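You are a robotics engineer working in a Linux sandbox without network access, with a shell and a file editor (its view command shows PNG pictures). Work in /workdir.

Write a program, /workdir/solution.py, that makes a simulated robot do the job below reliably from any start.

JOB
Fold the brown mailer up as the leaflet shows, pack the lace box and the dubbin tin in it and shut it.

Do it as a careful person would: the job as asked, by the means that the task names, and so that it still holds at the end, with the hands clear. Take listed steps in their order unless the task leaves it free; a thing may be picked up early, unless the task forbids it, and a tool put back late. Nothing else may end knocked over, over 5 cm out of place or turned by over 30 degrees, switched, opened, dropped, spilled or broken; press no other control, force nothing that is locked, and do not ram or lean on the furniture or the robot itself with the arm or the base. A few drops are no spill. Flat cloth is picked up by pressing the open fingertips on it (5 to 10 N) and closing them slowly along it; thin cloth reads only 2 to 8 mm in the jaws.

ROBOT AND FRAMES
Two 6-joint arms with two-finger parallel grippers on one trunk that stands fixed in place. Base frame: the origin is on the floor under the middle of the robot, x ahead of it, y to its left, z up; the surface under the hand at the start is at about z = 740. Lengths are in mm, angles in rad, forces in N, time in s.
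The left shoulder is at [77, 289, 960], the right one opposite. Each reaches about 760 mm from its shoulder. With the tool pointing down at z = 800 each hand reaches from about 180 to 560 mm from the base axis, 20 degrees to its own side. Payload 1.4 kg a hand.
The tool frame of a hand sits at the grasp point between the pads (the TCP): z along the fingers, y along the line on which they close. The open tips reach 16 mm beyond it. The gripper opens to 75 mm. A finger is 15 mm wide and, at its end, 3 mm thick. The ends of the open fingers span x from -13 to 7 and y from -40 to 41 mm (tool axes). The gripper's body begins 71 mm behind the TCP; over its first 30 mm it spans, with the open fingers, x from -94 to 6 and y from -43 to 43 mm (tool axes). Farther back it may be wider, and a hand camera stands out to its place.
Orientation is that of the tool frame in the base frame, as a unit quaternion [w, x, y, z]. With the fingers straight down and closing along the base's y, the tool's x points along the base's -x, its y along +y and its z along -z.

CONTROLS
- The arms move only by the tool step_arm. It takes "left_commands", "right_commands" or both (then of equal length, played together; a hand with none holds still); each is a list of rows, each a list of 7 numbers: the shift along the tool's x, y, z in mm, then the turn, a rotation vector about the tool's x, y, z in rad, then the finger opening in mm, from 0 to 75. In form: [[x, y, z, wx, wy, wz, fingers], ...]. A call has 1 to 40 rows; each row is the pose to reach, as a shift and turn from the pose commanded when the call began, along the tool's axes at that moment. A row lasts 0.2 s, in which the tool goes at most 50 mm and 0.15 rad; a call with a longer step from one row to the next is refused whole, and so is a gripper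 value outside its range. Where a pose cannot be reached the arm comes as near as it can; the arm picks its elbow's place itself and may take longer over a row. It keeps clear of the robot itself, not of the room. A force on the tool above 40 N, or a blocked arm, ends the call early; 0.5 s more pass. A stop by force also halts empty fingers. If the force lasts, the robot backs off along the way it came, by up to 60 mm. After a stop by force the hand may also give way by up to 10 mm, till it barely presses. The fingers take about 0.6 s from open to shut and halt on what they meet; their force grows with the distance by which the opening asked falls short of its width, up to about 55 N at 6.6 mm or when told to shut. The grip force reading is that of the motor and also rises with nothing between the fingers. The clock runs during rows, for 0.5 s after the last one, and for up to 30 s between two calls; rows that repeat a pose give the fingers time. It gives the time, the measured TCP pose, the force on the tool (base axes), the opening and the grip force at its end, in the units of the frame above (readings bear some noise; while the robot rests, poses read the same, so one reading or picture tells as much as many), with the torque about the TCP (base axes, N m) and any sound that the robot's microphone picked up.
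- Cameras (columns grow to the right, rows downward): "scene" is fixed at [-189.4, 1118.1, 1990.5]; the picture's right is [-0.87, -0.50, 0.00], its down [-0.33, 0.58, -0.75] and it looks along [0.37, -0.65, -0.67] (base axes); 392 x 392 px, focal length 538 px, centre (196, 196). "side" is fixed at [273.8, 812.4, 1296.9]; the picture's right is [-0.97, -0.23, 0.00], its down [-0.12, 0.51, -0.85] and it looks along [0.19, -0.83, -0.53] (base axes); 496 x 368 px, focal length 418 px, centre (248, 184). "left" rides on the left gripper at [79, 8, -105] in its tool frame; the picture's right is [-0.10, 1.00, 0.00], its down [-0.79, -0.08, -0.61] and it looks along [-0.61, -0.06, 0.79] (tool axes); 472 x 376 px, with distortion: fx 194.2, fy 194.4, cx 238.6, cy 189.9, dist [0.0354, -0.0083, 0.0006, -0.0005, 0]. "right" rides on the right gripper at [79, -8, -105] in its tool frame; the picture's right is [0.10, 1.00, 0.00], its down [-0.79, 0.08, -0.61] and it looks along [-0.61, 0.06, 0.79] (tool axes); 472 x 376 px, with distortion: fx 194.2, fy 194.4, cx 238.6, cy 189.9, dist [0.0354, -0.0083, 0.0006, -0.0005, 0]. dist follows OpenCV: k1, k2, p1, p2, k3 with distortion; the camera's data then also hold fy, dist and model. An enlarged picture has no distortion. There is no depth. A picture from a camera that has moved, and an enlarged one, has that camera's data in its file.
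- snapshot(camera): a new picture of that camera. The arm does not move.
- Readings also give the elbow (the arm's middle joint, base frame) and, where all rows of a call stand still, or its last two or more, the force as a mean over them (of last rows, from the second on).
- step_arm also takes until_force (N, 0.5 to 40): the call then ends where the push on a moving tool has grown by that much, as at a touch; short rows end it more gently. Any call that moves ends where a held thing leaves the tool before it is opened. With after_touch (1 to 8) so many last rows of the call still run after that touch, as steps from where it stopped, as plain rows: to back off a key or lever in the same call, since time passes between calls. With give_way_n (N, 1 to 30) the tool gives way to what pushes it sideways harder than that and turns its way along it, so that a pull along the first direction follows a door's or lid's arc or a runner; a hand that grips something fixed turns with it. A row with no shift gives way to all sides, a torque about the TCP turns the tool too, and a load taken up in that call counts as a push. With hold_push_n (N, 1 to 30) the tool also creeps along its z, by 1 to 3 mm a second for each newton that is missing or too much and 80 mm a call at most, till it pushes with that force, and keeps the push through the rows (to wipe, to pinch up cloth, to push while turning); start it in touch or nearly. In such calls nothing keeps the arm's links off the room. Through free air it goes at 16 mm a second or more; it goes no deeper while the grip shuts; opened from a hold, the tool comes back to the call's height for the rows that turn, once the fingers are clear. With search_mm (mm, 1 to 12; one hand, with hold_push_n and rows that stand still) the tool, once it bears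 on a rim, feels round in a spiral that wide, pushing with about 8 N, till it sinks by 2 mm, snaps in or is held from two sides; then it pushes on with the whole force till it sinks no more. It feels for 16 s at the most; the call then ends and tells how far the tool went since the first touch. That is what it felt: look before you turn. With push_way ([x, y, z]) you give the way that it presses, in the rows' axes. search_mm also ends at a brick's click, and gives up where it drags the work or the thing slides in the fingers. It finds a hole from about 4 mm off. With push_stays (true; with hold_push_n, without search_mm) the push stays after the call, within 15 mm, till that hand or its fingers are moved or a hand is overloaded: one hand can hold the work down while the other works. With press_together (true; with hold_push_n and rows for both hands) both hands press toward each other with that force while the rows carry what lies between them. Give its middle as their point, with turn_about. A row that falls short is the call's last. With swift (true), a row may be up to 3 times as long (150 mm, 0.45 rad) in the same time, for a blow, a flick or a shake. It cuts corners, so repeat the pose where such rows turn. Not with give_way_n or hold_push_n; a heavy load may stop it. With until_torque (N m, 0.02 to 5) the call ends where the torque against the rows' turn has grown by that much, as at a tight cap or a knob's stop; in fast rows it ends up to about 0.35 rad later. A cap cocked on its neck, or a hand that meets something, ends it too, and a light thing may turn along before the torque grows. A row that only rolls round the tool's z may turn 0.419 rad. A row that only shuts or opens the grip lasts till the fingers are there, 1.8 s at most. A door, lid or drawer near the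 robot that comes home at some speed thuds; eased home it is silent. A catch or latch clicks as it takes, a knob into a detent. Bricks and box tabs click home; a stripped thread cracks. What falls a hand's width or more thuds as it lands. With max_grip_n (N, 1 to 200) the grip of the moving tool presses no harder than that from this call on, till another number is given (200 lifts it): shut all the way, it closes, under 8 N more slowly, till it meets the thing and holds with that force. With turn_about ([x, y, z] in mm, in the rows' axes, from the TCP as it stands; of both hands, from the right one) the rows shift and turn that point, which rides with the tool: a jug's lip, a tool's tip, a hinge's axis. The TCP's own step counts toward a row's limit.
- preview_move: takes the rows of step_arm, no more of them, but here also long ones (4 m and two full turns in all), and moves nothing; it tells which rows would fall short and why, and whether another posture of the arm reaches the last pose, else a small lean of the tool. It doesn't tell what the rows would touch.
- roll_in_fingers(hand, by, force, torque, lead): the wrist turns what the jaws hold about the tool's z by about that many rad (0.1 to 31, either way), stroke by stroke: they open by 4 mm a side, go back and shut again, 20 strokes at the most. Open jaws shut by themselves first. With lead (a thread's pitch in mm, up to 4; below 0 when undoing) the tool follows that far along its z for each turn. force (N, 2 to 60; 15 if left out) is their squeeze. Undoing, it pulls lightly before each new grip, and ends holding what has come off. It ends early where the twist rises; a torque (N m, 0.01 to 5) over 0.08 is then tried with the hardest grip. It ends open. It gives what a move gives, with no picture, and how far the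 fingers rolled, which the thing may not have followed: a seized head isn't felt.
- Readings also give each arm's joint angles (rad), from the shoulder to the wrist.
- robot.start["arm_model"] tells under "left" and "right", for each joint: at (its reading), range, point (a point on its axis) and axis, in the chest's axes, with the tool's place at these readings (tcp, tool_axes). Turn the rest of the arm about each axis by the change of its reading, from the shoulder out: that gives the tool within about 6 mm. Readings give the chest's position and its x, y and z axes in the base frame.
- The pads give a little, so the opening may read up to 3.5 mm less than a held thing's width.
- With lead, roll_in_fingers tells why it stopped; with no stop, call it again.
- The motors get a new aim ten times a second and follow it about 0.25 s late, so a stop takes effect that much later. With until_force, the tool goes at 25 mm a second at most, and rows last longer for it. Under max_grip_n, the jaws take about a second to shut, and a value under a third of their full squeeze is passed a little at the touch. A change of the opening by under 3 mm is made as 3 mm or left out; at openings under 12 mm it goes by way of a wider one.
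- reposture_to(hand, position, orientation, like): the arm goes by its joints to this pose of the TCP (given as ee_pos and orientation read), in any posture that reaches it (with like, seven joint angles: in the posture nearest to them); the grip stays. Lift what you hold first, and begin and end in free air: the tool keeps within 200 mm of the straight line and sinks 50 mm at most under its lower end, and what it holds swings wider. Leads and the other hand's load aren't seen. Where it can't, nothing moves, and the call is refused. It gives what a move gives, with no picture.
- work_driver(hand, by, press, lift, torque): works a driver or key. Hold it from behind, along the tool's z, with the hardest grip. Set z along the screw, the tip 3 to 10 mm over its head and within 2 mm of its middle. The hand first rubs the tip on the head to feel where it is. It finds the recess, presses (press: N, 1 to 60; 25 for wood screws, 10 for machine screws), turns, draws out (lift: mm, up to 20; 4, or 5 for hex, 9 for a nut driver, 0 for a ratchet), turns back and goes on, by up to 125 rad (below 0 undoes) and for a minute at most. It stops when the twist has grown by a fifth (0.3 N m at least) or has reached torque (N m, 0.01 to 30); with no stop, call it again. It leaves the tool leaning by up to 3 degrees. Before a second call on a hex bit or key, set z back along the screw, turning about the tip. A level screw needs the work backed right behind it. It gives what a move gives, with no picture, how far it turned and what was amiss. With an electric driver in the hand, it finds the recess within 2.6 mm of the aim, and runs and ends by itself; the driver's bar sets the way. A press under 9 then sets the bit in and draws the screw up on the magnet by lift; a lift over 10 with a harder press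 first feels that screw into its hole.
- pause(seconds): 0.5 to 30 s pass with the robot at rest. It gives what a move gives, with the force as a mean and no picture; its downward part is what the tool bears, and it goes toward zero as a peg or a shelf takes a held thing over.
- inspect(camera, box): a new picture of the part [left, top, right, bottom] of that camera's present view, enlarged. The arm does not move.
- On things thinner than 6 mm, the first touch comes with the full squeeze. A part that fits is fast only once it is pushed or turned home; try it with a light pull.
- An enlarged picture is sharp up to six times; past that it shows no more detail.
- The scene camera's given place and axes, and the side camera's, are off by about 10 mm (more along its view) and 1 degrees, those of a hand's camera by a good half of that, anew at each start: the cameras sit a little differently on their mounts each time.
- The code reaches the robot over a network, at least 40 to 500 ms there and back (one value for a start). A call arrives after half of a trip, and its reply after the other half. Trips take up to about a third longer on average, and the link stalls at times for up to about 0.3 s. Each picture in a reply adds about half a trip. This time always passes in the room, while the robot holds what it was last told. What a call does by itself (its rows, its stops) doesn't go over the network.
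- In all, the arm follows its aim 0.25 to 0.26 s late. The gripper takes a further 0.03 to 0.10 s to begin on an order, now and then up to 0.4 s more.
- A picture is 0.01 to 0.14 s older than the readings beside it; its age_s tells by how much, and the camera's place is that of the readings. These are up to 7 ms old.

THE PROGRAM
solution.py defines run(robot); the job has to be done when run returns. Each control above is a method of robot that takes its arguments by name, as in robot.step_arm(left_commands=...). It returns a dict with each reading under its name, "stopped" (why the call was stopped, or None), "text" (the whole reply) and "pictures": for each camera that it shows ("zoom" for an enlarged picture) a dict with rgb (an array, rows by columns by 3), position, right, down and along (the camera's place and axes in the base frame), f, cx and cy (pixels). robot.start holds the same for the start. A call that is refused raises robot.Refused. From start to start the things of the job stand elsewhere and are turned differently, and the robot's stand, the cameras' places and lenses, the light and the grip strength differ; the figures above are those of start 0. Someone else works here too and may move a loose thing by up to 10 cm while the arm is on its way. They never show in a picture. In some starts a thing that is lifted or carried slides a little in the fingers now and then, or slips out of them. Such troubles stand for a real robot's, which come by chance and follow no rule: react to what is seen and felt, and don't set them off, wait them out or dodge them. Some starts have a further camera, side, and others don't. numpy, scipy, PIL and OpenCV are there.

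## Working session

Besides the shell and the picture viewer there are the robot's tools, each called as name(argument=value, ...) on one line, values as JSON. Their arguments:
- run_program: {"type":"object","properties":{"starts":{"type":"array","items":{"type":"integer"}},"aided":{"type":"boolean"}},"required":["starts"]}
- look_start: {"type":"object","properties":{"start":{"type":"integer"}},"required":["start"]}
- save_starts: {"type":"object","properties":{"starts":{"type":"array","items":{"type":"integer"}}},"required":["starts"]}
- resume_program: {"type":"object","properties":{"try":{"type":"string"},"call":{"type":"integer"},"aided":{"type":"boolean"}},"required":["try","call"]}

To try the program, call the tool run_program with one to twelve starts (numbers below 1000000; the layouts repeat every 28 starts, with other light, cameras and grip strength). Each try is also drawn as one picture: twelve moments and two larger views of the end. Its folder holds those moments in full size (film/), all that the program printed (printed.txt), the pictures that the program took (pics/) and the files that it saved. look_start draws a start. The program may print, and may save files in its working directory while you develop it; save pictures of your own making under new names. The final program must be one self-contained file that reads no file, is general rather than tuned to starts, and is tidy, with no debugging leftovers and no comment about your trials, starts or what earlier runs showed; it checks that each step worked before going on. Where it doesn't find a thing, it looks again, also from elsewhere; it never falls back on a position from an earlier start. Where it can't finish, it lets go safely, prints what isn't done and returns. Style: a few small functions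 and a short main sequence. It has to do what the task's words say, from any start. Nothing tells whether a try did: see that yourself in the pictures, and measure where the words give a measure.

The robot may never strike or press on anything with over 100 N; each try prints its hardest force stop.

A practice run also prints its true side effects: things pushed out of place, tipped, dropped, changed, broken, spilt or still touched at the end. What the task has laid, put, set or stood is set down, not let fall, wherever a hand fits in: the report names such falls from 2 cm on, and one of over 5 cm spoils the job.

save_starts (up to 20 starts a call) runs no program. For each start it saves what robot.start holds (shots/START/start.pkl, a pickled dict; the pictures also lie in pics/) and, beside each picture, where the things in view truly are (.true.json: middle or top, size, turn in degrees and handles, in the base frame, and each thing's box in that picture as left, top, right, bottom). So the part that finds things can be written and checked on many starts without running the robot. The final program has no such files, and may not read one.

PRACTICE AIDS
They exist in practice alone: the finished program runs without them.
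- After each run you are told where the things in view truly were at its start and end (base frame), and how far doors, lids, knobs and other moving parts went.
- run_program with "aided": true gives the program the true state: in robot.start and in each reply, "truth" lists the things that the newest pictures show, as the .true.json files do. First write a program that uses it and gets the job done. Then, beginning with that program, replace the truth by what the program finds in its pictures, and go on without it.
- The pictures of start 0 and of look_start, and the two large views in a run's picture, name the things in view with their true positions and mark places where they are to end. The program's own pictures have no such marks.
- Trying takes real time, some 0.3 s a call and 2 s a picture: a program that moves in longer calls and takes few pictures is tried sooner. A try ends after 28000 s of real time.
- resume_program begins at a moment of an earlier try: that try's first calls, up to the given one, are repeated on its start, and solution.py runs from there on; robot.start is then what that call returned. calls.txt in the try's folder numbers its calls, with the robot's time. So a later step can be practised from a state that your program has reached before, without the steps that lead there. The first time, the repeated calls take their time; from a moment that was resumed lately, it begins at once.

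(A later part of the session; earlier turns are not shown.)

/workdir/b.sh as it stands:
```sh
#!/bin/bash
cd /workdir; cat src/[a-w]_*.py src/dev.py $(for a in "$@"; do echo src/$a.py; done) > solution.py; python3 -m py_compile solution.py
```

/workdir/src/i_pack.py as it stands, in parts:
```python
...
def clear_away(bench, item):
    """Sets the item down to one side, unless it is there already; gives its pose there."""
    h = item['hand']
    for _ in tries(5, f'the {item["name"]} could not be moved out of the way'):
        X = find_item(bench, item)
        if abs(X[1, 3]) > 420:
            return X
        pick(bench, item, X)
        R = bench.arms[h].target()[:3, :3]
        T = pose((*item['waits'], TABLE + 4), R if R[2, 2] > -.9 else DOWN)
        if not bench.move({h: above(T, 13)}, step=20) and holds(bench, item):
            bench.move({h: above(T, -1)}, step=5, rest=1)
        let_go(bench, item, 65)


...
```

```bash
cd /workdir && sed -i "s/R if R\[2, 2\] > -.9 else DOWN)/rz(45 * SIDE[h]) @ R if R[2, 2] > -.9 else DOWN)/" src/i_pack.py && python3 t6.py | tail -14 | cut -c1-170; python3 t.py "[(370,700,0)]" "STEPS[1:]" 0 | grep -v "arc 18" | cut -c1-120; ./b.sh x_all; cp -r src old/src_065
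```

```text
let_go:58 n8 m0.29 lfinger-lid=7@0s0 lfinger-back=7@0s0 lwrist-tuck=7@1s0 lfinger-front=9@0s0
lower
<module>:9 n7 m0.59 rfinger-tuck=9@6s0
regrip
lace box (40, -14, 0) [1.  0.1 0. ] [ 0.  0. -1.]
lead:61 n6 m0.59 rfinger-front=3@5s0
dubbin tin (-60, -15, 0) [-1.  0.  0.] [ 0.  0. -1.]
lead:61 n6 m0.62 lfinger-front=0@5s0
lace box (150, -19, -3) [ 0.8  0.1 -0.6] [-0.6 -0.1 -0.8]
dubbin tin (-130, -19, -3) [-0.8  0.  -0.6] [ 0.6 -0.  -0.8]
search
square
square_up:83 n7 m1.03 lfinger-front=1@0s0
square_up:86 n12 m1.02 lfinger-front=-1@0s0
===== 370 700 0 []
fold_ears:114 n17 m0.12 
fold_ears:114 n17 m0.12 
```

run_program(starts=[0,3,8,9,15,16,17,21,22,24,26,27], aided=true)

```text
start 0: the program ran to its end; ended at 1034 s after 574 calls; force stops 0; side effects: none; picture: runs/065_start0/film.png
truly, at the start (base frame, mm): brown mailer middle [411.0, -49.0, 741.0], turned -98.0 degrees; lace box middle [647.0, -268.0, 748.0], turned -96.0 degrees; brown mailer inside top [415.0, -50.0, 743.0], turned -98.0 degrees; dubbin tin middle [428.0, 370.0, 749.0], turned 167.0 degrees; brown mailer left front ear middle [340.0, 84.0, 741.0], turned to -0.0 degrees (shut 90.0, open 0.0); brown mailer left wall top middle [435.0, 114.0, 741.0], turned to 0.0 degrees (shut 90.0, open 0.0); brown mailer left outer wall middle [430.0, 80.0, 741.0], turned to -0.0 degrees (shut 90.0, open 0.0); brown mailer left inner wall middle [440.0, 148.0, 741.0], turned to 0.0 degrees (shut 90.0, open 0.0); brown mailer front wall middle [322.0, -36.0, 741.0], turned to 0.0 degrees (shut 90.0, open 0.0); brown mailer left back ear middle [517.0, 58.0, 741.0], turned to 0.0 degrees (shut 90.0, open 0.0); brown mailer back wall middle [501.0, -62.0, 741.0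], turned to -0.0 degrees (shut 90.0, open 0.0); brown mailer right front ear middle [305.0, -156.0, 741.0], turned to -0.0 degrees (shut 90.0, open 0.0); brown mailer right inner wall middle [382.0, -246.0, 741.0], turned to 0.0 degrees (shut 90.0, open 0.0); brown mailer left lid wing middle [605.0, 34.0, 741.0], turned to 0.0 degrees (shut 90.0, open 0.0); brown mailer right outer wall middle [392.0, -178.0, 741.0], turned to -0.0 degrees (shut 90.0, open 0.0); brown mailer right wall top middle [387.0, -212.0, 741.0], turned to 0.0 degrees (shut 90.0, open 0.0)
truly, at the end (base frame, mm): brown mailer middle [372.0, -11.0, 741.0], turned -90.0 degrees; lace box middle [355.0, -463.0, 748.0], turned 180.0 degrees; brown mailer inside top [376.0, -11.0, 743.0], turned -90.0 degrees; dubbin tin middle [392.0, 447.0, 749.0], turned 167.0 degrees; brown mailer right inner wall middle [372.0, -159.0, 787.0], turned to 63.9 degrees (shut 90.0, open 0.0); brown mailer right wall top middle [372.0, -172.0, 758.0], turned to 42.9 degrees (shut 90.0, open 0.0); brown mailer left inner wall middle [374.0, 189.0, 742.0], turned to 0.0 degrees (shut 90.0, open 0.0); brown mailer right lid wing middle [463.0, -121.0, 853.0], turned to 1.4 degrees (shut 90.0, open 0.0); brown mailer left wall top middle [373.0, 154.0, 742.0], turned to -0.1 degrees (shut 90.0, open 0.0); brown mailer right front ear middle [340.0, -109.0, 771.0], turned to 82.4 degrees (shut 90.0, open 0.0); brown mailer left front ear middle [341.0, 86.0, 771.0], turned to 86.1 degrees (shut 90.0, open 0.0); brown mailer left lid wing middle [465.0, 99.0, 853.0], turned to 0.0 degrees (shut 90.0, open 0.0); brown mailer right outer wall middle [372.0, -140.0, 748.0], turned to 12.1 degrees (shut 90.0, open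 0.0); brown mailer right back ear middle [405.0, -109.0, 772.0], turned to 82.2 degrees (shut 90.0, open 0.0); brown mailer left outer wall middle [373.0, 119.0, 742.0], turned to 0.1 degrees (shut 90.0, open 0.0); brown mailer left back ear middle [406.0, 87.0, 772.0], turned to 85.0 degrees (shut 90.0, open 0.0)
truly, parts that move: brown mailer left front ear turns from 90 (shut) to 0 (open) degrees: -0 at the start, -56.9 to 150.7 on the way, 86.1 at the end; brown mailer left wall top turns from 90 (shut) to 0 (open) degrees: 0 at the start, -0.1 to 0 on the way, -0.1 at the end; brown mailer left outer wall turns from 90 (shut) to 0 (open) degrees: -0 at the start, -0 to 0.6 on the way, 0.1 at the end; brown mailer left inner wall turns from 90 (shut) to 0 (open) degrees: 0 at the start, 0 to 0 on the way, 0 at the end; brown mailer front wall turns from 90 (shut) to 0 (open) degrees: 0 at the start, 0 to 154.5 on the way, 91.1 at the end; brown mailer left back ear turns from 90 (shut) to 0 (open) degrees: 0 at the start, -70.1 to 148.8 on the way, 85 at the end; brown mailer back wall turns from 90 (shut) to 0 (open) degrees: -0 at the start, -0.1 to 158.5 on the way, 89.4 at the end; brown mailer right front ear turns from 90 (shut) to 0 (open) degrees: -0 at the start, -56.9 to 151.3 on the way, 82.4 at the end
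  File "solution.py", line 21, in tries
<run_path>.Failed: the right wall does not lock

start 3: the program ran to its end; ended at 1098 s after 585 calls; force stops 0; side effects: none; picture: runs/065_start3/film.png
truly, at the start (base frame, mm): brown mailer middle [394.0, 240.0, 741.0], turned -163.0 degrees; lace box middle [410.0, -202.0, 748.0], turned -34.0 degrees; brown mailer inside top [395.0, 236.0, 743.0], turned -163.0 degrees; dubbin tin middle [405.0, 451.0, 749.0], turned 77.0 degrees; brown mailer right front ear middle [252.0, 291.0, 741.0], turned to -0.0 degrees (shut 90.0, open 0.0); brown mailer front wall middle [368.0, 326.0, 741.0], turned to 0.0 degrees (shut 90.0, open 0.0); brown mailer tuck flap middle [469.0, -14.0, 741.0], turned to -0.0 degrees (shut 90.0, open 0.0); brown mailer left front ear middle [485.0, 360.0, 741.0], turned to -0.0 degrees (shut 90.0, open 0.0); brown mailer right lid wing middle [339.0, 36.0, 741.0], turned to 0.0 degrees (shut 90.0, open 0.0)
truly, at the end (base frame, mm): brown mailer middle [379.0, 1.0, 741.0], turned -90.0 degrees; dubbin tin middle [380.0, 51.0, 752.0], turned -43.0 degrees; brown mailer right wall top middle [380.0, -94.0, 804.0], turned to 93.6 degrees (shut 90.0, open 0.0); brown mailer left wall top middle [378.0, 96.0, 804.0], turned to 91.5 degrees (shut 90.0, open 0.0); brown mailer right outer wall middle [380.0, -98.0, 773.0], turned to 89.6 degrees (shut 90.0, open 0.0); brown mailer right front ear middle [347.0, -94.0, 772.0], turned to 89.5 degrees (shut 90.0, open 0.0); brown mailer right inner wall middle [379.0, -90.0, 773.0], turned to 85.8 degrees (shut 90.0, open 0.0); brown mailer right lid wing middle [380.0, -85.0, 779.0], turned to 93.2 degrees (shut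 90.0, open 0.0); brown mailer left front ear middle [345.0, 96.0, 772.0], turned to 89.5 degrees (shut 90.0, open 0.0); brown mailer left outer wall middle [378.0, 99.0, 773.0], turned to 89.6 degrees (shut 90.0, open 0.0); brown mailer left lid wing middle [379.0, 88.0, 779.0], turned to 90.9 degrees (shut 90.0, open 0.0); brown mailer left inner wall middle [378.0, 92.0, 773.0], turned to 87.8 degrees (shut 90.0, open 0.0); brown mailer left back ear middle [410.0, 96.0, 771.0], turned to 89.5 degrees (shut 90.0, open 0.0); brown mailer lid middle [379.0, 1.0, 802.0], turned to 91.4 degrees (shut 90.0, open 0.0); brown mailer front wall middle [320.0, 1.0, 773.0], turned to 89.5 degrees (shut 90.0, open 0.0); brown mailer tuck flap middle [323.0, 1.0, 772.0], turned to 88.1 degrees (shut 90.0, open 0.0)
truly, parts that move: brown mailer right front ear turns from 90 (shut) to 0 (open) degrees: -0 at the start, -68.9 to 153.2 on the way, 89.5 at the end; brown mailer front wall turns from 90 (shut) to 0 (open) degrees: 0 at the start, 0 to 158.2 on the way, 89.5 at the end; brown mailer tuck flap turns from 90 (shut) to 0 (open) degrees: -0 at the start, -0 to 111.1 on the way, 88.1 at the end; brown mailer left front ear turns from 90 (shut) to 0 (open) degrees: -0 at the start, -68.9 to 149.8 on the way, 89.5 at the end; brown mailer right lid wing turns from 90 (shut) to 0 (open) degrees: 0 at the start, -1.4 to 161 on the way, 93.2 at the end; brown mailer back wall turns from 90 (shut) to 0 (open) degrees: -0 at the start, -0 to 158.1 on the way, 90.9 at the end; brown mailer right outer wall turns from 90 (shut) to 0 (open) degrees: -0 at the start, -0 to 90.4 on the way, 89.6 at the end; brown mailer right back ear turns from 90 (shut) to 0 (open) degrees: 0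 at the start, -68.5 to 147.9 on the way, 89.5 at the end
off #581 [-16.7 -58.7 143.2] F [-0.2  0.3  0.6] g70 M[379.0, 2.0, 741.0],-90.0,t0 bw=91 fw=90 l=91 lbe=90 lfe=90 liw=88 llw=91 low=90 lwt=92 rlw=93 rw
  survey [374.4  -3.7] -90.2 [('lid', 89), ('tuck', 86)] 0.04 #585 M[379.0, 1.0, 741.0],-90.0,t0 lbe=90 lfe=90 liw=88 llw=91 low=90 lwt=92 rbe=90 rfe=
END 585 1097 lac[388.0, -22.0, 751.0],90.0,t0 inM[23.  9.  8.] dub[380.0, 51.0, 752.0],-43.0,t0 inM[-50.   1.   9.]

start 8: the program ran to its end; ended at 1148 s after 637 calls; force stops 0; side effects: none; picture: runs/065_start8/film.png
truly, at the start (base frame, mm): brown mailer middle [375.0, 101.0, 741.0], turned 8.0 degrees; lace box middle [238.0, -240.0, 748.0], turned -26.0 degrees; brown mailer inside top [374.0, 105.0, 743.0], turned 8.0 degrees; dubbin tin middle [268.0, 479.0, 749.0], turned -75.0 degrees; brown mailer left front ear middle [267.0, -5.0, 741.0], turned to -0.0 degrees (shut 90.0, open 0.0); brown mailer lid middle [349.0, 278.0, 741.0], turned to -0.0 degrees (shut 90.0, open 0.0); brown mailer left lid wing middle [240.0, 264.0, 741.0], turned to 0.0 degrees (shut 90.0, open 0.0); brown mailer back wall middle [362.0, 191.0, 741.0], turned to -0.0 degrees (shut 90.0, open 0.0); brown mailer left back ear middle [242.0, 172.0, 741.0], turned to 0.0 degrees (shut 90.0, open 0.0); brown mailer tuck flap middle [337.0, 363.0, 741.0], turned to -0.0 degrees (shut 90.0, open 0.0); brown mailer front wall middle [387.0, 11.0, 741.0], turned to 0.0 degrees (shut 90.0, open 0.0); brown mailer left outer wall middle [246.0, 82.0, 741.0], turned to -0.0 degrees (shut 90.0, open 0.0); brown mailer left wall top middle [211.0, 77.0, 741.0], turned to -0.0 degrees (shut 90.0, open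 0.0); brown mailer left inner wall middle [177.0, 73.0, 741.0], turned to -0.0 degrees (shut 90.0, open 0.0); brown mailer right lid wing middle [458.0, 295.0, 741.0], turned to 0.0 degrees (shut 90.0, open 0.0); brown mailer right back ear middle [482.0, 206.0, 741.0], turned to 0.0 degrees (shut 90.0, open 0.0)
truly, at the end (base frame, mm): brown mailer middle [389.0, -8.0, 741.0], turned -89.0 degrees; lace box middle [397.0, -31.0, 751.0], turned 91.0 degrees; brown mailer inside top [393.0, -8.0, 743.0], turned -89.0 degrees; dubbin tin middle [391.0, 42.0, 752.0], turned 136.0 degrees; brown mailer right wall top middle [390.0, -103.0, 804.0], turned to 94.2 degrees (shut 90.0, open 0.0); brown mailer left wall top middle [388.0, 87.0, 804.0], turned to 93.8 degrees (shut 90.0, open 0.0); brown mailer right outer wall middle [390.0, -106.0, 773.0], turned to 89.6 degrees (shut 90.0, open 0.0); brown mailer right front ear middle [357.0, -103.0, 772.0], turned to 89.5 degrees (shut 90.0, open 0.0); brown mailer left front ear middle [355.0, 87.0, 772.0], turned to 89.5 degrees (shut 90.0, open 0.0); brown mailer left outer wall middle [388.0, 91.0, 773.0], turned to 89.6 degrees (shut 90.0, open 0.0); brown mailer right inner wall middle [390.0, -99.0, 773.0], turned to 85.1 degrees (shut 90.0, open 0.0); brown mailer right lid wing middle [390.0, -94.0, 779.0], turned to 93.3 degrees (shut 90.0, open 0.0); brown mailer left inner wall middle [388.0, 83.0, 773.0], turned to 85.5 degrees (shut 90.0, open 0.0); brown mailer left lid wing middle [389.0, 78.0, 779.0], turned to 92.7 degrees (shut 90.0, open 0.0); brown mailer right back ear middle [422.0, -103.0, 771.0], turned to 89.5 degrees (shut 90.0, open 0.0); brown mailer left back ear middle [420.0, 87.0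, 771.0], turned to 89.5 degrees (shut 90.0, open 0.0)
truly, parts that move: brown mailer left front ear turns from 90 (shut) to 0 (open) degrees: -0 at the start, -69.3 to 149.1 on the way, 89.5 at the end; brown mailer lid turns from 90 (shut) to 0 (open) degrees: -0 at the start, -62.3 to 91.3 on the way, 91.2 at the end; brown mailer left lid wing turns from 90 (shut) to 0 (open) degrees: 0 at the start, -5.5 to 163.6 on the way, 92.7 at the end; brown mailer back wall turns from 90 (shut) to 0 (open) degrees: -0 at the start, -0 to 158.6 on the way, 91 at the end; brown mailer left back ear turns from 90 (shut) to 0 (open) degrees: 0 at the start, -70.5 to 148 on the way, 89.5 at the end; brown mailer tuck flap turns from 90 (shut) to 0 (open) degrees: -0 at the start, -0 to 109.8 on the way, 88.3 at the end; brown mailer front wall turns from 90 (shut) to 0 (open) degrees: 0 at the start, 0 to 158.3 on the way, 89.3 at the end; brown mailer left outer wall turns from 90 (shut) to 0 (open) degrees: -0 at the start, -0 to 90.4 on the way, 89.6 at the end
off #633 [-17.8 -59.7 144.2] F [ 0.1 -0.2  0.3] g70 M[389.0, -7.0, 741.0],-90.0,t0 bw=91 fw=89 l=91 lbe=90 lfe=90 liw=85 llw=93 low=90 lwt=94 rlw=93 r
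  survey [374.4  -9.3] -89.6 [('lid', 89), ('tuck', 86)] 0.04 #637 M[389.0, -8.0, 741.0],-89.0,t0 lbe=90 lfe=90 liw=86 llw=93 low=90 lwt=94 rbe=90 rfe
END 637 1147 lac[397.0, -31.0, 751.0],91.0,t0 inM[23.1  7.6  8. ] dub[391.0, 42.0, 752.0],136.0,t0 inM[-50.    2.9   9. ]

start 9: the program ran to its end; ended at 1043 s after 605 calls; force stops 0; side effects: none; picture: runs/065_start9/film.png
truly, at the start (base frame, mm): brown mailer middle [474.0, 91.0, 741.0], turned -168.0 degrees; lace box middle [351.0, -239.0, 748.0], turned 70.0 degrees; brown mailer inside top [474.0, 88.0, 743.0], turned -168.0 degrees; dubbin tin middle [528.0, 380.0, 749.0], turned 169.0 degrees; brown mailer right back ear middle [373.0, -20.0, 741.0], turned to 0.0 degrees (shut 90.0, open 0.0); brown mailer right inner wall middle [279.0, 51.0, 741.0], turned to 0.0 degrees (shut 90.0, open 0.0); brown mailer right lid wing middle [402.0, -107.0, 741.0], turned to 0.0 degrees (shut 90.0, open 0.0); brown mailer right wall top middle [312.0, 58.0, 741.0], turned to 0.0 degrees (shut 90.0, open 0.0); brown mailer right outer wall middle [346.0, 65.0, 741.0], turned to -0.0 degrees (shut 90.0, open 0.0); brown mailer back wall middle [492.0, 3.0, 741.0], turned to -0.0 degrees (shut 90.0, open 0.0); brown mailer lid middle [510.0, -84.0, 741.0], turned to -0.0 degrees (shut 90.0, open 0.0); brown mailer right front ear middle [337.0, 154.0, 741.0], turned to -0.0 degrees (shut 90.0, open 0.0); brown mailer tuck flap middle [527.0, -168.0, 741.0], turned to -0.0 degrees (shut 90.0, open 0.0); brown mailer front wall middle [455.0, 180.0, 741.0], turned to 0.0 degrees (shut 90.0, open 0.0); brown mailer left lid wing middle [618.0, -63.0, 741.0], turned to 0.0 degrees (shut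 90.0, open 0.0); brown mailer left back ear middle [610.0, 29.0, 741.0], turned to 0.0 degrees (shut 90.0, open 0.0)
truly, at the end (base frame, mm): brown mailer middle [390.0, 11.0, 741.0], turned -90.0 degrees; lace box middle [390.0, -16.0, 751.0], turned 90.0 degrees; brown mailer inside top [394.0, 11.0, 743.0], turned -90.0 degrees; dubbin tin middle [392.0, 62.0, 752.0], turned -41.0 degrees; brown mailer right wall top middle [390.0, -84.0, 804.0], turned to 94.3 degrees (shut 90.0, open 0.0); brown mailer left wall top middle [389.0, 106.0, 804.0], turned to 94.0 degrees (shut 90.0, open 0.0); brown mailer right outer wall middle [391.0, -88.0, 773.0], turned to 89.6 degrees (shut 90.0, open 0.0); brown mailer right front ear middle [357.0, -84.0, 772.0], turned to 89.5 degrees (shut 90.0, open 0.0); brown mailer left outer wall middle [389.0, 109.0, 773.0], turned to 89.6 degrees (shut 90.0, open 0.0); brown mailer left front ear middle [356.0, 106.0, 772.0], turned to 89.5 degrees (shut 90.0, open 0.0); brown mailer right inner wall middle [390.0, -81.0, 773.0], turned to 85.0 degrees (shut 90.0, open 0.0); brown mailer right lid wing middle [391.0, -75.0, 779.0], turned to 93.6 degrees (shut 90.0, open 0.0); brown mailer left inner wall middle [389.0, 102.0, 773.0], turned to 85.3 degrees (shut 90.0, open 0.0); brown mailer left lid wing middle [390.0, 97.0, 779.0], turned to 93.1 degrees (shut 90.0, open 0.0); brown mailer right back ear middle [423.0, -84.0, 771.0], turned to 89.5 degrees (shut 90.0, open 0.0); brown mailer left back ear middle [422.0, 106.0, 771.0], turned to 89.5 degrees (shut 90.0, open 0.0)
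truly, parts that move: brown mailer right back ear turns from 90 (shut) to 0 (open) degrees: 0 at the start, -70.8 to 148.2 on the way, 89.5 at the end; brown mailer right inner wall turns from 90 (shut) to 0 (open) degrees: 0 at the start, -0.4 to 105.2 on the way, 85 at the end; brown mailer right lid wing turns from 90 (shut) to 0 (open) degrees: 0 at the start, -1.3 to 161.4 on the way, 93.6 at the end; brown mailer right wall top turns from 90 (shut) to 0 (open) degrees: 0 at the start, -0.7 to 98.1 on the way, 94.3 at the end; brown mailer right outer wall turns from 90 (shut) to 0 (open) degrees: -0 at the start, -0 to 90.4 on the way, 89.6 at the end; brown mailer back wall turns from 90 (shut) to 0 (open) degrees: -0 at the start, -0 to 158.8 on the way, 91 at the end; brown mailer lid turns from 90 (shut) to 0 (open) degrees: -0 at the start, -62.8 to 91.2 on the way, 91.2 at the end; brown mailer right front ear turns from 90 (shut) to 0 (open) degrees: -0 at the start, -63.2 to 150.5 on the way, 89.5 at the end
off #601 [-19.7 -59.4 144.8] F [ 1.8 -0.9 -0.1] g70 M[390.0, 11.0, 741.0],-90.0,t0 bw=91 fw=89 l=91 lbe=90 lfe=90 liw=85 llw=93 low=90 lwt=94 rlw=94 r
  survey [380.8   6.2] -90.2 [('lid', 88), ('tuck', 87)] 0.04 #605 M[390.0, 11.0, 741.0],-90.0,t0 lbe=90 lfe=90 liw=85 llw=93 low=90 lwt=94 rbe=90 rfe
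END 605 1042 lac[390.0, -16.0, 751.0],90.0,t0 inM[27.  0.  8.] dub[392.0, 62.0, 752.0],-41.0,t0 inM[-51.   2.   9.]

start 15: the program ran to its end; ended at 1075 s after 565 calls; force stops 0; side effects: none; picture: runs/065_start15/film.png
truly, at the start (base frame, mm): brown mailer middle [521.0, 51.0, 741.0], turned 5.0 degrees; lace box middle [547.0, -247.0, 748.0], turned -143.0 degrees; brown mailer inside top [521.0, 55.0, 743.0], turned 5.0 degrees; dubbin tin middle [493.0, 399.0, 749.0], turned -5.0 degrees; brown mailer left back ear middle [393.0, 130.0, 741.0], turned to 0.0 degrees (shut 90.0, open 0.0); brown mailer left lid wing middle [396.0, 221.0, 741.0], turned to 0.0 degrees (shut 90.0, open 0.0); brown mailer left inner wall middle [323.0, 34.0, 741.0], turned to 0.0 degrees (shut 90.0, open 0.0); brown mailer left wall top middle [357.0, 37.0, 741.0], turned to 0.0 degrees (shut 90.0, open 0.0); brown mailer left outer wall middle [391.0, 40.0, 741.0], turned to -0.0 degrees (shut 90.0, open 0.0); brown mailer back wall middle [513.0, 141.0, 741.0], turned to -0.0 degrees (shut 90.0, open 0.0); brown mailer lid middle [506.0, 230.0, 741.0], turned to -0.0 degrees (shut 90.0, open 0.0); brown mailer left front ear middle [408.0, -48.0, 741.0], turned to -0.0 degrees (shut 90.0, open 0.0); brown mailer tuck flap middle [498.0, 315.0, 741.0], turned to -0.0 degrees (shut 90.0, open 0.0); brown mailer front wall middle [529.0, -39.0, 741.0], turned to 0.0 degrees (shut 90.0, open 0.0); brown mailer right lid wing middle [616.0, 240.0, 741.0], turned to 0.0 degrees (shut 90.0, open 0.0); brown mailer right back ear middle [634.0, 150.0, 741.0], turned to 0.0 degrees (shut 90.0, open 0.0)
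truly, at the end (base frame, mm): brown mailer middle [378.0, -16.0, 741.0], turned -91.0 degrees; lace box middle [384.0, -40.0, 751.0], turned -92.0 degrees; brown mailer inside top [382.0, -16.0, 743.0], turned -91.0 degrees; dubbin tin middle [381.0, 34.0, 752.0], turned -125.0 degrees; brown mailer left outer wall middle [380.0, 82.0, 773.0], turned to 89.6 degrees (shut 90.0, open 0.0); brown mailer left front ear middle [347.0, 80.0, 772.0], turned to 89.5 degrees (shut 90.0, open 0.0); brown mailer left inner wall middle [380.0, 75.0, 773.0], turned to 85.9 degrees (shut 90.0, open 0.0); brown mailer left wall top middle [380.0, 79.0, 804.0], turned to 93.4 degrees (shut 90.0, open 0.0); brown mailer left back ear middle [413.0, 78.0, 772.0], turned to 89.5 degrees (shut 90.0, open 0.0); brown mailer left lid wing middle [450.0, 69.0, 866.0], turned to 90.4 degrees (shut 90.0, open 0.0); brown mailer right wall top middle [376.0, -111.0, 804.0], turned to 94.5 degrees (shut 90.0, open 0.0); brown mailer front wall middle [319.0, -15.0, 773.0], turned to 89.5 degrees (shut 90.0, open 0.0); brown mailer right lid wing middle [447.0, -103.0, 866.0], turned to 93.0 degrees (shut 90.0, open 0.0); brown mailer back wall middle [437.0, -17.0, 773.0], turned to 89.3 degrees (shut 90.0, open 0.0); brown mailer right outer wall middle [376.0, -115.0, 773.0], turned to 89.6 degrees (shut 90.0, open 0.0); brown mailer right front ear middle [343.0, -110.0, 772.0], turned to 89.5 degrees (shut 90.0, open 0.0)
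truly, parts that move: brown mailer left back ear turns from 90 (shut) to 0 (open) degrees: 0 at the start, -68.5 to 146.6 on the way, 89.5 at the end; brown mailer left lid wing turns from 90 (shut) to 0 (open) degrees: 0 at the start, -4.6 to 162.2 on the way, 90.4 at the end; brown mailer left inner wall turns from 90 (shut) to 0 (open) degrees: 0 at the start, -0.2 to 109.5 on the way, 85.9 at the end; brown mailer left wall top turns from 90 (shut) to 0 (open) degrees: 0 at the start, -0.4 to 99.5 on the way, 93.4 at the end; brown mailer left outer wall turns from 90 (shut) to 0 (open) degrees: -0 at the start, -0.1 to 90.4 on the way, 89.6 at the end; brown mailer back wall turns from 90 (shut) to 0 (open) degrees: -0 at the start, -0 to 158 on the way, 89.3 at the end; brown mailer lid turns from 90 (shut) to 0 (open) degrees: -0 at the start, -61.3 to 10 on the way, -31 at the end; brown mailer left front ear turns from 90 (shut) to 0 (open) degrees: -0 at the start, -69 to 153 on the way, 89.5 at the end
  File "solution.py", line 728, in hold
<run_path>.Failed: the mailer could not be pinned to the table

start 16: the program ran to its end; ended at 1196 s after 561 calls; force stops 1, the hardest at 40 N; side effects: none; picture: runs/065_start16/film.png
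truly, at the start (base frame, mm): brown mailer middle [275.0, -59.0, 741.0], turned -64.0 degrees; lace box middle [196.0, -397.0, 748.0], turned 70.0 degrees; brown mailer inside top [278.0, -58.0, 743.0], turned -64.0 degrees; dubbin tin middle [419.0, 413.0, 749.0], turned -59.0 degrees; brown mailer right outer wall middle [332.0, -176.0, 741.0], turned to -0.0 degrees (shut 90.0, open 0.0); brown mailer right wall top middle [347.0, -208.0, 741.0], turned to 0.0 degrees (shut 90.0, open 0.0); brown mailer right inner wall middle [362.0, -238.0, 741.0], turned to 0.0 degrees (shut 90.0, open 0.0); brown mailer right back ear middle [408.0, -129.0, 741.0], turned to 0.0 degrees (shut 90.0, open 0.0); brown mailer right front ear middle [248.0, -207.0, 741.0], turned to -0.0 degrees (shut 90.0, open 0.0); brown mailer back wall middle [356.0, -20.0, 741.0], turned to -0.0 degrees (shut 90.0, open 0.0); brown mailer right lid wing middle [485.0, -80.0, 741.0], turned to 0.0 degrees (shut 90.0, open 0.0); brown mailer front wall middle [194.0, -99.0, 741.0], turned to 0.0 degrees (shut 90.0, open 0.0); brown mailer lid middle [436.0, 19.0, 741.0], turned to -0.0 degrees (shut 90.0, open 0.0); brown mailer left outer wall middle [218.0, 58.0, 741.0], turned to -0.0 degrees (shut 90.0, open 0.0); brown mailer left back ear middle [302.0, 89.0, 741.0], turned to 0.0 degrees (shut 90.0, open 0.0); brown mailer left front ear middle [142.0, 11.0, 741.0], turned to -0.0 degrees (shut 90.0, open 0.0)
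truly, at the end (base frame, mm): brown mailer middle [370.0, -13.0, 741.0], turned -91.0 degrees; lace box middle [373.0, -38.0, 751.0], turned -92.0 degrees; brown mailer inside top [374.0, -13.0, 743.0], turned -91.0 degrees; dubbin tin middle [372.0, 40.0, 752.0], turned -179.0 degrees; brown mailer left outer wall middle [372.0, 86.0, 773.0], turned to 89.6 degrees (shut 90.0, open 0.0); brown mailer left inner wall middle [372.0, 78.0, 773.0], turned to 85.7 degrees (shut 90.0, open 0.0); brown mailer left front ear middle [339.0, 83.0, 772.0], turned to 89.5 degrees (shut 90.0, open 0.0); brown mailer left wall top middle [372.0, 82.0, 804.0], turned to 93.6 degrees (shut 90.0, open 0.0); brown mailer left back ear middle [405.0, 81.0, 772.0], turned to 89.5 degrees (shut 90.0, open 0.0); brown mailer left lid wing middle [441.0, 72.0, 866.0], turned to 91.2 degrees (shut 90.0, open 0.0); brown mailer right wall top middle [367.0, -108.0, 804.0], turned to 94.5 degrees (shut 90.0, open 0.0); brown mailer front wall middle [310.0, -12.0, 773.0], turned to 89.5 degrees (shut 90.0, open 0.0); brown mailer back wall middle [429.0, -14.0, 773.0], turned to 89.5 degrees (shut 90.0, open 0.0); brown mailer right lid wing middle [437.0, -100.0, 866.0], turned to 93.9 degrees (shut 90.0, open 0.0); brown mailer right outer wall middle [367.0, -111.0, 773.0], turned to 89.6 degrees (shut 90.0, open 0.0); brown mailer right front ear middle [334.0, -107.0, 772.0], turned to 89.5 degrees (shut 90.0, open 0.0)
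truly, parts that move: brown mailer right outer wall turns from 90 (shut) to 0 (open) degrees: -0 at the start, -0 to 90.4 on the way, 89.6 at the end; brown mailer right wall top turns from 90 (shut) to 0 (open) degrees: 0 at the start, -0.4 to 99.4 on the way, 94.5 at the end; brown mailer right inner wall turns from 90 (shut) to 0 (open) degrees: 0 at the start, -0.4 to 103.7 on the way, 84.9 at the end; brown mailer right back ear turns from 90 (shut) to 0 (open) degrees: 0 at the start, -70 to 148.6 on the way, 89.5 at the end; brown mailer right front ear turns from 90 (shut) to 0 (open) degrees: -0 at the start, -60.8 to 149.9 on the way, 89.5 at the end; brown mailer back wall turns from 90 (shut) to 0 (open) degrees: -0 at the start, -0 to 158.5 on the way, 89.5 at the end; brown mailer right lid wing turns from 90 (shut) to 0 (open) degrees: 0 at the start, -4.5 to 161.6 on the way, 93.9 at the end; brown mailer front wall turns from 90 (shut) to 0 (open) degrees: 0 at the start, 0 to 155.7 on the way, 89.5 at the end
  File "solution.py", line 728, in hold
<run_path>.Failed: the mailer could not be pinned to the table

start 17: the program ran to its end; ended at 1502 s after 708 calls; force stops 2, the hardest at 42 N; side effects: none; picture: runs/065_start17/film.png
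truly, at the start (base frame, mm): brown mailer middle [472.0, -21.0, 741.0], turned -54.0 degrees; lace box middle [424.0, -321.0, 748.0], turned -128.0 degrees; brown mailer inside top [476.0, -18.0, 743.0], turned -54.0 degrees; dubbin tin middle [582.0, 330.0, 749.0], turned 136.0 degrees; brown mailer front wall middle [399.0, -74.0, 741.0], turned to 0.0 degrees (shut 90.0, open 0.0); brown mailer right front ear middle [471.0, -171.0, 741.0], turned to -0.0 degrees (shut 90.0, open 0.0); brown mailer left front ear middle [329.0, 25.0, 741.0], turned to -0.0 degrees (shut 90.0, open 0.0); brown mailer right outer wall middle [549.0, -126.0, 741.0], turned to -0.0 degrees (shut 90.0, open 0.0); brown mailer right wall top middle [569.0, -154.0, 741.0], turned to 0.0 degrees (shut 90.0, open 0.0); brown mailer right inner wall middle [589.0, -182.0, 741.0], turned to 0.0 degrees (shut 90.0, open 0.0); brown mailer left outer wall middle [396.0, 85.0, 741.0], turned to -0.0 degrees (shut 90.0, open 0.0); brown mailer back wall middle [546.0, 33.0, 741.0], turned to -0.0 degrees (shut 90.0, open 0.0); brown mailer right back ear middle [616.0, -66.0, 741.0], turned to 0.0 degrees (shut 90.0, open 0.0); brown mailer left wall top middle [376.0, 113.0, 741.0], turned to 0.0 degrees (shut 90.0, open 0.0); brown mailer left inner wall middle [355.0, 141.0, 741.0], turned to 0.0 degrees (shut 90.0, open 0.0); brown mailer left back ear middle [473.0, 130.0, 741.0], turned to 0.0 degrees (shut 90.0, open 0.0)
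truly, at the end (base frame, mm): brown mailer middle [382.0, -9.0, 741.0], turned -89.0 degrees; lace box middle [390.0, -33.0, 751.0], turned -90.0 degrees; brown mailer inside top [386.0, -9.0, 743.0], turned -89.0 degrees; dubbin tin middle [383.0, 42.0, 752.0], turned 47.0 degrees; brown mailer left outer wall middle [380.0, 89.0, 773.0], turned to 89.6 degrees (shut 90.0, open 0.0); brown mailer left front ear middle [348.0, 85.0, 771.0], turned to 89.5 degrees (shut 90.0, open 0.0); brown mailer left inner wall middle [380.0, 82.0, 773.0], turned to 86.5 degrees (shut 90.0, open 0.0); brown mailer left wall top middle [380.0, 86.0, 804.0], turned to 92.8 degrees (shut 90.0, open 0.0); brown mailer left lid wing middle [378.0, 78.0, 819.0], turned to 89.1 degrees (shut 90.0, open 0.0); brown mailer left back ear middle [413.0, 86.0, 771.0], turned to 89.5 degrees (shut 90.0, open 0.0); brown mailer right lid wing middle [381.0, -95.0, 819.0], turned to 93.5 degrees (shut 90.0, open 0.0); brown mailer right wall top middle [384.0, -105.0, 804.0], turned to 94.4 degrees (shut 90.0, open 0.0); brown mailer front wall middle [323.0, -10.0, 773.0], turned to 90.6 degrees (shut 90.0, open 0.0); brown mailer lid middle [393.0, -9.0, 838.0], turned to 53.9 degrees (shut 90.0, open 0.0); brown mailer back wall middle [441.0, -8.0, 773.0], turned to 90.8 degrees (shut 90.0, open 0.0); brown mailer right front ear middle [351.0, -105.0, 771.0], turned to 89.5 degrees (shut 90.0, open 0.0)
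truly, parts that move: brown mailer front wall turns from 90 (shut) to 0 (open) degrees: 0 at the start, 0 to 156.7 on the way, 90.6 at the end; brown mailer right front ear turns from 90 (shut) to 0 (open) degrees: -0 at the start, -64.1 to 151.7 on the way, 89.5 at the end; brown mailer left front ear turns from 90 (shut) to 0 (open) degrees: -0 at the start, -64.1 to 151 on the way, 89.5 at the end; brown mailer right outer wall turns from 90 (shut) to 0 (open) degrees: -0 at the start, -0 to 90.4 on the way, 89.6 at the end; brown mailer right wall top turns from 90 (shut) to 0 (open) degrees: 0 at the start, -0.7 to 98.6 on the way, 94.4 at the end; brown mailer right inner wall turns from 90 (shut) to 0 (open) degrees: 0 at the start, 0 to 105.4 on the way, 85 at the end; brown mailer left outer wall turns from 90 (shut) to 0 (open) degrees: -0 at the start, -0 to 90.4 on the way, 89.6 at the end; brown mailer back wall turns from 90 (shut) to 0 (open) degrees: -0 at the start, -0 to 158.5 on the way, 90.8 at the end
  File "solution.py", line 728, in hold
<run_path>.Failed: the mailer could not be pinned to the table

start 21: the program ran to its end; ended at 1135 s after 592 calls; force stops 0; side effects: none; picture: runs/065_start21/film.png
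truly, at the start (base frame, mm): brown mailer middle [450.0, 192.0, 741.0], turned -120.0 degrees; lace box middle [620.0, -231.0, 748.0], turned 42.0 degrees; brown mailer inside top [453.0, 190.0, 743.0], turned -120.0 degrees; dubbin tin middle [350.0, 535.0, 749.0], turned -81.0 degrees; brown mailer right inner wall middle [351.0, 19.0, 741.0], turned to 0.0 degrees (shut 90.0, open 0.0); brown mailer front wall middle [371.0, 237.0, 741.0], turned to 0.0 degrees (shut 90.0, open 0.0); brown mailer right wall top middle [368.0, 49.0, 741.0], turned to 0.0 degrees (shut 90.0, open 0.0); brown mailer right front ear middle [312.0, 131.0, 741.0], turned to -0.0 degrees (shut 90.0, open 0.0); brown mailer right outer wall middle [385.0, 79.0, 741.0], turned to -0.0 degrees (shut 90.0, open 0.0); brown mailer left front ear middle [432.0, 342.0, 741.0], turned to -0.0 degrees (shut 90.0, open 0.0); brown mailer right back ear middle [467.0, 43.0, 741.0], turned to 0.0 degrees (shut 90.0, open 0.0); brown mailer left outer wall middle [514.0, 305.0, 741.0], turned to -0.0 degrees (shut 90.0, open 0.0); brown mailer left wall top middle [531.0, 335.0, 741.0], turned to 0.0 degrees (shut 90.0, open 0.0); brown mailer back wall middle [528.0, 147.0, 741.0], turned to -0.0 degrees (shut 90.0, open 0.0); brown mailer left inner wall middle [548.0, 365.0, 741.0], turned to 0.0 degrees (shut 90.0, open 0.0); brown mailer right lid wing middle [551.0, 7.0, 741.0], turned to 0.0 degrees (shut 90.0, open 0.0)
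truly, at the end (base frame, mm): brown mailer middle [370.0, 5.0, 741.0], turned -90.0 degrees; lace box middle [376.0, -19.0, 751.0], turned 89.0 degrees; brown mailer inside top [374.0, 5.0, 743.0], turned -90.0 degrees; dubbin tin middle [372.0, 57.0, 752.0], turned 158.0 degrees; brown mailer right wall top middle [370.0, -90.0, 804.0], turned to 93.6 degrees (shut 90.0, open 0.0); brown mailer left wall top middle [370.0, 101.0, 804.0], turned to 94.0 degrees (shut 90.0, open 0.0); brown mailer right outer wall middle [370.0, -93.0, 773.0], turned to 89.6 degrees (shut 90.0, open 0.0); brown mailer right front ear middle [337.0, -90.0, 772.0], turned to 89.5 degrees (shut 90.0, open 0.0); brown mailer left front ear middle [337.0, 100.0, 772.0], turned to 89.5 degrees (shut 90.0, open 0.0); brown mailer left outer wall middle [370.0, 104.0, 773.0], turned to 89.6 degrees (shut 90.0, open 0.0); brown mailer right inner wall middle [370.0, -86.0, 773.0], turned to 85.7 degrees (shut 90.0, open 0.0); brown mailer right lid wing middle [371.0, -80.0, 779.0], turned to 93.1 degrees (shut 90.0, open 0.0); brown mailer left lid wing middle [371.0, 92.0, 779.0], turned to 90.2 degrees (shut 90.0, open 0.0); brown mailer left inner wall middle [370.0, 97.0, 773.0], turned to 85.3 degrees (shut 90.0, open 0.0); brown mailer right back ear middle [403.0, -90.0, 771.0], turned to 89.5 degrees (shut 90.0, open 0.0); brown mailer left back ear middle [403.0, 100.0, 771.0], turned to 89.5 degrees (shut 90.0, open 0.0)
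truly, parts that move: brown mailer right inner wall turns from 90 (shut) to 0 (open) degrees: 0 at the start, 0 to 109.9 on the way, 85.7 at the end; brown mailer front wall turns from 90 (shut) to 0 (open) degrees: 0 at the start, 0 to 154.8 on the way, 89.5 at the end; brown mailer right wall top turns from 90 (shut) to 0 (open) degrees: 0 at the start, -1 to 99.3 on the way, 93.6 at the end; brown mailer right front ear turns from 90 (shut) to 0 (open) degrees: -0 at the start, -58.2 to 152.9 on the way, 89.5 at the end; brown mailer right outer wall turns from 90 (shut) to 0 (open) degrees: -0 at the start, -0 to 90.4 on the way, 89.6 at the end; brown mailer left front ear turns from 90 (shut) to 0 (open) degrees: -0 at the start, -58.2 to 152.4 on the way, 89.5 at the end; brown mailer right back ear turns from 90 (shut) to 0 (open) degrees: 0 at the start, -62.7 to 144.9 on the way, 89.5 at the end; brown mailer left outer wall turns from 90 (shut) to 0 (open) degrees: -0 at the start, -0 to 90.4 on the way, 89.6 at the end
off #588 [-18.4 -60.8 144.7] F [0.3 0.4 1.9] g70 M[370.0, 6.0, 741.0],-90.0,t0 bw=91 fw=90 l=91 lbe=90 lfe=90 liw=85 llw=90 low=90 lwt=94 rlw=93 rwt=9
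  survey [375.9   2.6] -90.4 [('lid', 88), ('tuck', 86)] 0.03 #592 M[370.0, 5.0, 741.0],-90.0,t0 lbe=90 lfe=90 liw=85 llw=90 low=90 lwt=94 rbe=90 rfe=
END 592 1135 lac[376.0, -19.0, 751.0],89.0,t0 inM[24.  6.  8.] dub[372.0, 57.0, 752.0],158.0,t0 inM[-52.   2.   9.]

start 22: the program ran to its end; ended at 1384 s after 663 calls; force stops 1, the hardest at 46 N; side effects: none; picture: runs/065_start22/film.png
truly, at the start (base frame, mm): brown mailer middle [415.0, 87.0, 741.0], turned 64.0 degrees; lace box middle [291.0, -228.0, 748.0], turned -125.0 degrees; brown mailer inside top [411.0, 89.0, 743.0], turned 64.0 degrees; dubbin tin middle [401.0, 434.0, 749.0], turned 137.0 degrees; brown mailer left inner wall middle [328.0, -92.0, 741.0], turned to 0.0 degrees (shut 90.0, open 0.0); brown mailer left wall top middle [343.0, -61.0, 741.0], turned to 0.0 degrees (shut 90.0, open 0.0); brown mailer left back ear middle [282.0, 17.0, 741.0], turned to 0.0 degrees (shut 90.0, open 0.0); brown mailer left outer wall middle [358.0, -30.0, 741.0], turned to -0.0 degrees (shut 90.0, open 0.0); brown mailer lid middle [253.0, 165.0, 741.0], turned to -0.0 degrees (shut 90.0, open 0.0); brown mailer right lid wing middle [301.0, 265.0, 741.0], turned to 0.0 degrees (shut 90.0, open 0.0); brown mailer back wall middle [333.0, 127.0, 741.0], turned to -0.0 degrees (shut 90.0, open 0.0); brown mailer tuck flap middle [176.0, 202.0, 741.0], turned to -0.0 degrees (shut 90.0, open 0.0); brown mailer left lid wing middle [205.0, 66.0, 741.0], turned to 0.0 degrees (shut 90.0, open 0.0); brown mailer right back ear middle [387.0, 235.0, 741.0], turned to 0.0 degrees (shut 90.0, open 0.0); brown mailer left front ear middle [443.0, -61.0, 741.0], turned to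 -0.0 degrees (shut 90.0, open 0.0); brown mailer right outer wall middle [471.0, 204.0, 741.0], turned to -0.0 degrees (shut 90.0, open 0.0)
truly, at the end (base frame, mm): brown mailer middle [393.0, -5.0, 741.0], turned -89.0 degrees; lace box middle [400.0, -30.0, 751.0], turned -90.0 degrees; brown mailer inside top [397.0, -5.0, 743.0], turned -89.0 degrees; dubbin tin middle [394.0, 44.0, 752.0], turned 17.0 degrees; brown mailer right wall top middle [394.0, -100.0, 804.0], turned to 93.7 degrees (shut 90.0, open 0.0); brown mailer left wall top middle [392.0, 90.0, 804.0], turned to 94.0 degrees (shut 90.0, open 0.0); brown mailer right outer wall middle [394.0, -104.0, 773.0], turned to 89.6 degrees (shut 90.0, open 0.0); brown mailer right front ear middle [361.0, -101.0, 772.0], turned to 89.5 degrees (shut 90.0, open 0.0); brown mailer left front ear middle [358.0, 90.0, 772.0], turned to 89.5 degrees (shut 90.0, open 0.0); brown mailer left outer wall middle [391.0, 93.0, 773.0], turned to 89.6 degrees (shut 90.0, open 0.0); brown mailer right lid wing middle [395.0, -91.0, 779.0], turned to 92.8 degrees (shut 90.0, open 0.0); brown mailer right inner wall middle [394.0, -96.0, 773.0], turned to 85.7 degrees (shut 90.0, open 0.0); brown mailer left lid wing middle [392.0, 81.0, 779.0], turned to 91.8 degrees (shut 90.0, open 0.0); brown mailer left inner wall middle [392.0, 86.0, 773.0], turned to 85.3 degrees (shut 90.0, open 0.0); brown mailer right back ear middle [426.0, -100.0, 771.0], turned to 89.5 degrees (shut 90.0, open 0.0); brown mailer left back ear middle [424.0, 90.0, 771.0], turned to 89.5 degrees (shut 90.0, open 0.0)
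truly, parts that move: brown mailer left inner wall turns from 90 (shut) to 0 (open) degrees: 0 at the start, -0.4 to 110.2 on the way, 85.3 at the end; brown mailer left wall top turns from 90 (shut) to 0 (open) degrees: 0 at the start, -0.1 to 98.2 on the way, 94 at the end; brown mailer left back ear turns from 90 (shut) to 0 (open) degrees: 0 at the start, -57.7 to 150.5 on the way, 89.5 at the end; brown mailer left outer wall turns from 90 (shut) to 0 (open) degrees: -0 at the start, -0 to 90.4 on the way, 89.6 at the end; brown mailer lid turns from 90 (shut) to 0 (open) degrees: -0 at the start, -60.6 to 91.3 on the way, 91.3 at the end; brown mailer right lid wing turns from 90 (shut) to 0 (open) degrees: 0 at the start, -2 to 160 on the way, 92.8 at the end; brown mailer back wall turns from 90 (shut) to 0 (open) degrees: -0 at the start, -0 to 154.7 on the way, 91 at the end; brown mailer tuck flap turns from 90 (shut) to 0 (open) degrees: -0 at the start, -0 to 108.2 on the way, 88.3 at the end
off #659 [-18.4 -59.9 147. ] F [-1.1 -0.4  0.7] g70 M[393.0, -4.0, 741.0],-89.0,t0 bw=91 fw=89 l=91 lbe=90 lfe=90 liw=85 llw=92 low=90 lwt=94 rlw=93 r
  survey [378.9  -9.5] -89.2 [('lid', 89), ('tuck', 86)] 0.04 #663 M[393.0, -5.0, 741.0],-89.0,t0 lbe=90 lfe=90 liw=85 llw=92 low=90 lwt=94 rbe=90 rfe
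END 663 1383 lac[400.0, -30.0, 751.0],-90.0,t0 inM[25.1  6.6  8. ] dub[394.0, 44.0, 752.0],17.0,t0 inM[-49.    1.9   9. ]

start 24: the program ran to its end; ended at 1125 s after 594 calls; force stops 0; side effects: none; picture: runs/065_start24/film.png
truly, at the start (base frame, mm): brown mailer middle [463.0, 93.0, 741.0], turned -37.0 degrees; lace box middle [663.0, -252.0, 748.0], turned -107.0 degrees; brown mailer inside top [466.0, 96.0, 743.0], turned -37.0 degrees; dubbin tin middle [417.0, 391.0, 749.0], turned 25.0 degrees; brown mailer left inner wall middle [303.0, 212.0, 741.0], turned to 0.0 degrees (shut 90.0, open 0.0); brown mailer left wall top middle [331.0, 192.0, 741.0], turned to 0.0 degrees (shut 90.0, open 0.0); brown mailer left outer wall middle [359.0, 171.0, 741.0], turned to -0.0 degrees (shut 90.0, open 0.0); brown mailer left back ear middle [419.0, 237.0, 741.0], turned to 0.0 degrees (shut 90.0, open 0.0); brown mailer left front ear middle [313.0, 94.0, 741.0], turned to -0.0 degrees (shut 90.0, open 0.0); brown mailer left lid wing middle [482.0, 304.0, 741.0], turned to 0.0 degrees (shut 90.0, open 0.0); brown mailer back wall middle [517.0, 166.0, 741.0], turned to -0.0 degrees (shut 90.0, open 0.0); brown mailer front wall middle [409.0, 21.0, 741.0], turned to 0.0 degrees (shut 90.0, open 0.0); brown mailer lid middle [570.0, 237.0, 741.0], turned to -0.0 degrees (shut 90.0, open 0.0); brown mailer tuck flap middle [621.0, 306.0, 741.0], turned to -0.0 degrees (shut 90.0, open 0.0); brown mailer right back ear middle [614.0, 93.0, 741.0], turned to 0.0 degrees (shut 90.0, open 0.0); brown mailer right outer wall middle [568.0, 16.0, 741.0], turned to -0.0 degrees (shut 90.0, open 0.0)
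truly, at the end (base frame, mm): brown mailer middle [377.0, -17.0, 741.0], turned -91.0 degrees; lace box middle [384.0, -41.0, 751.0], turned 88.0 degrees; brown mailer inside top [381.0, -17.0, 743.0], turned -91.0 degrees; dubbin tin middle [382.0, 33.0, 752.0], turned -125.0 degrees; brown mailer right wall top middle [374.0, -112.0, 804.0], turned to 94.4 degrees (shut 90.0, open 0.0); brown mailer left wall top middle [379.0, 78.0, 805.0], turned to 90.4 degrees (shut 90.0, open 0.0); brown mailer right outer wall middle [374.0, -115.0, 773.0], turned to 89.6 degrees (shut 90.0, open 0.0); brown mailer right front ear middle [341.0, -111.0, 772.0], turned to 89.5 degrees (shut 90.0, open 0.0); brown mailer right inner wall middle [374.0, -108.0, 773.0], turned to 84.9 degrees (shut 90.0, open 0.0); brown mailer right lid wing middle [375.0, -103.0, 779.0], turned to 93.1 degrees (shut 90.0, open 0.0); brown mailer left outer wall middle [379.0, 82.0, 773.0], turned to 89.6 degrees (shut 90.0, open 0.0); brown mailer left front ear middle [346.0, 79.0, 772.0], turned to 89.5 degrees (shut 90.0, open 0.0); brown mailer left lid wing middle [380.0, 70.0, 779.0], turned to 90.4 degrees (shut 90.0, open 0.0); brown mailer left inner wall middle [379.0, 74.0, 773.0], turned to 89.0 degrees (shut 90.0, open 0.0); brown mailer right back ear middle [407.0, -113.0, 771.0], turned to 89.5 degrees (shut 90.0, open 0.0); brown mailer left back ear middle [412.0, 77.0, 771.0], turned to 89.5 degrees (shut 90.0, open 0.0)
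truly, parts that move: brown mailer left inner wall turns from 90 (shut) to 0 (open) degrees: 0 at the start, -0.4 to 110.3 on the way, 89 at the end; brown mailer left wall top turns from 90 (shut) to 0 (open) degrees: 0 at the start, -0.7 to 98.6 on the way, 90.4 at the end; brown mailer left outer wall turns from 90 (shut) to 0 (open) degrees: -0 at the start, -0 to 90.4 on the way, 89.6 at the end; brown mailer left back ear turns from 90 (shut) to 0 (open) degrees: 0 at the start, -68.8 to 149.4 on the way, 89.5 at the end; brown mailer left front ear turns from 90 (shut) to 0 (open) degrees: -0 at the start, -64.6 to 150.6 on the way, 89.5 at the end; brown mailer left lid wing turns from 90 (shut) to 0 (open) degrees: 0 at the start, -4.7 to 161.1 on the way, 90.4 at the end; brown mailer back wall turns from 90 (shut) to 0 (open) degrees: -0 at the start, -0 to 158.1 on the way, 91 at the end; brown mailer front wall turns from 90 (shut) to 0 (open) degrees: 0 at the start, 0 to 156.8 on the way, 89.4 at the end
off #590 [-17.5 -60.3 144. ] F [ 0.2 -0.5  0.2] g70 M[377.0, -16.0, 741.0],-92.0,t0 bw=91 fw=89 l=91 lbe=90 lfe=90 liw=89 llw=90 low=90 lwt=90 rlw=93 
  survey [375.  -5.] -91.0 [('lid', 88), ('tuck', 88)] 0.04 #594 M[377.0, -17.0, 741.0],-91.0,t0 lbe=90 lfe=90 liw=89 llw=90 low=90 lwt=90 rbe=90 rfe=
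END 594 1124 lac[384.0, -41.0, 751.0],88.0,t0 inM[23.9  7.4  8. ] dub[382.0, 33.0, 752.0],-125.0,t0 inM[-50.1   4.1   9. ]

start 26: the program ran to its end; ended at 993 s after 576 calls; force stops 0; side effects: none; picture: runs/065_start26/film.png
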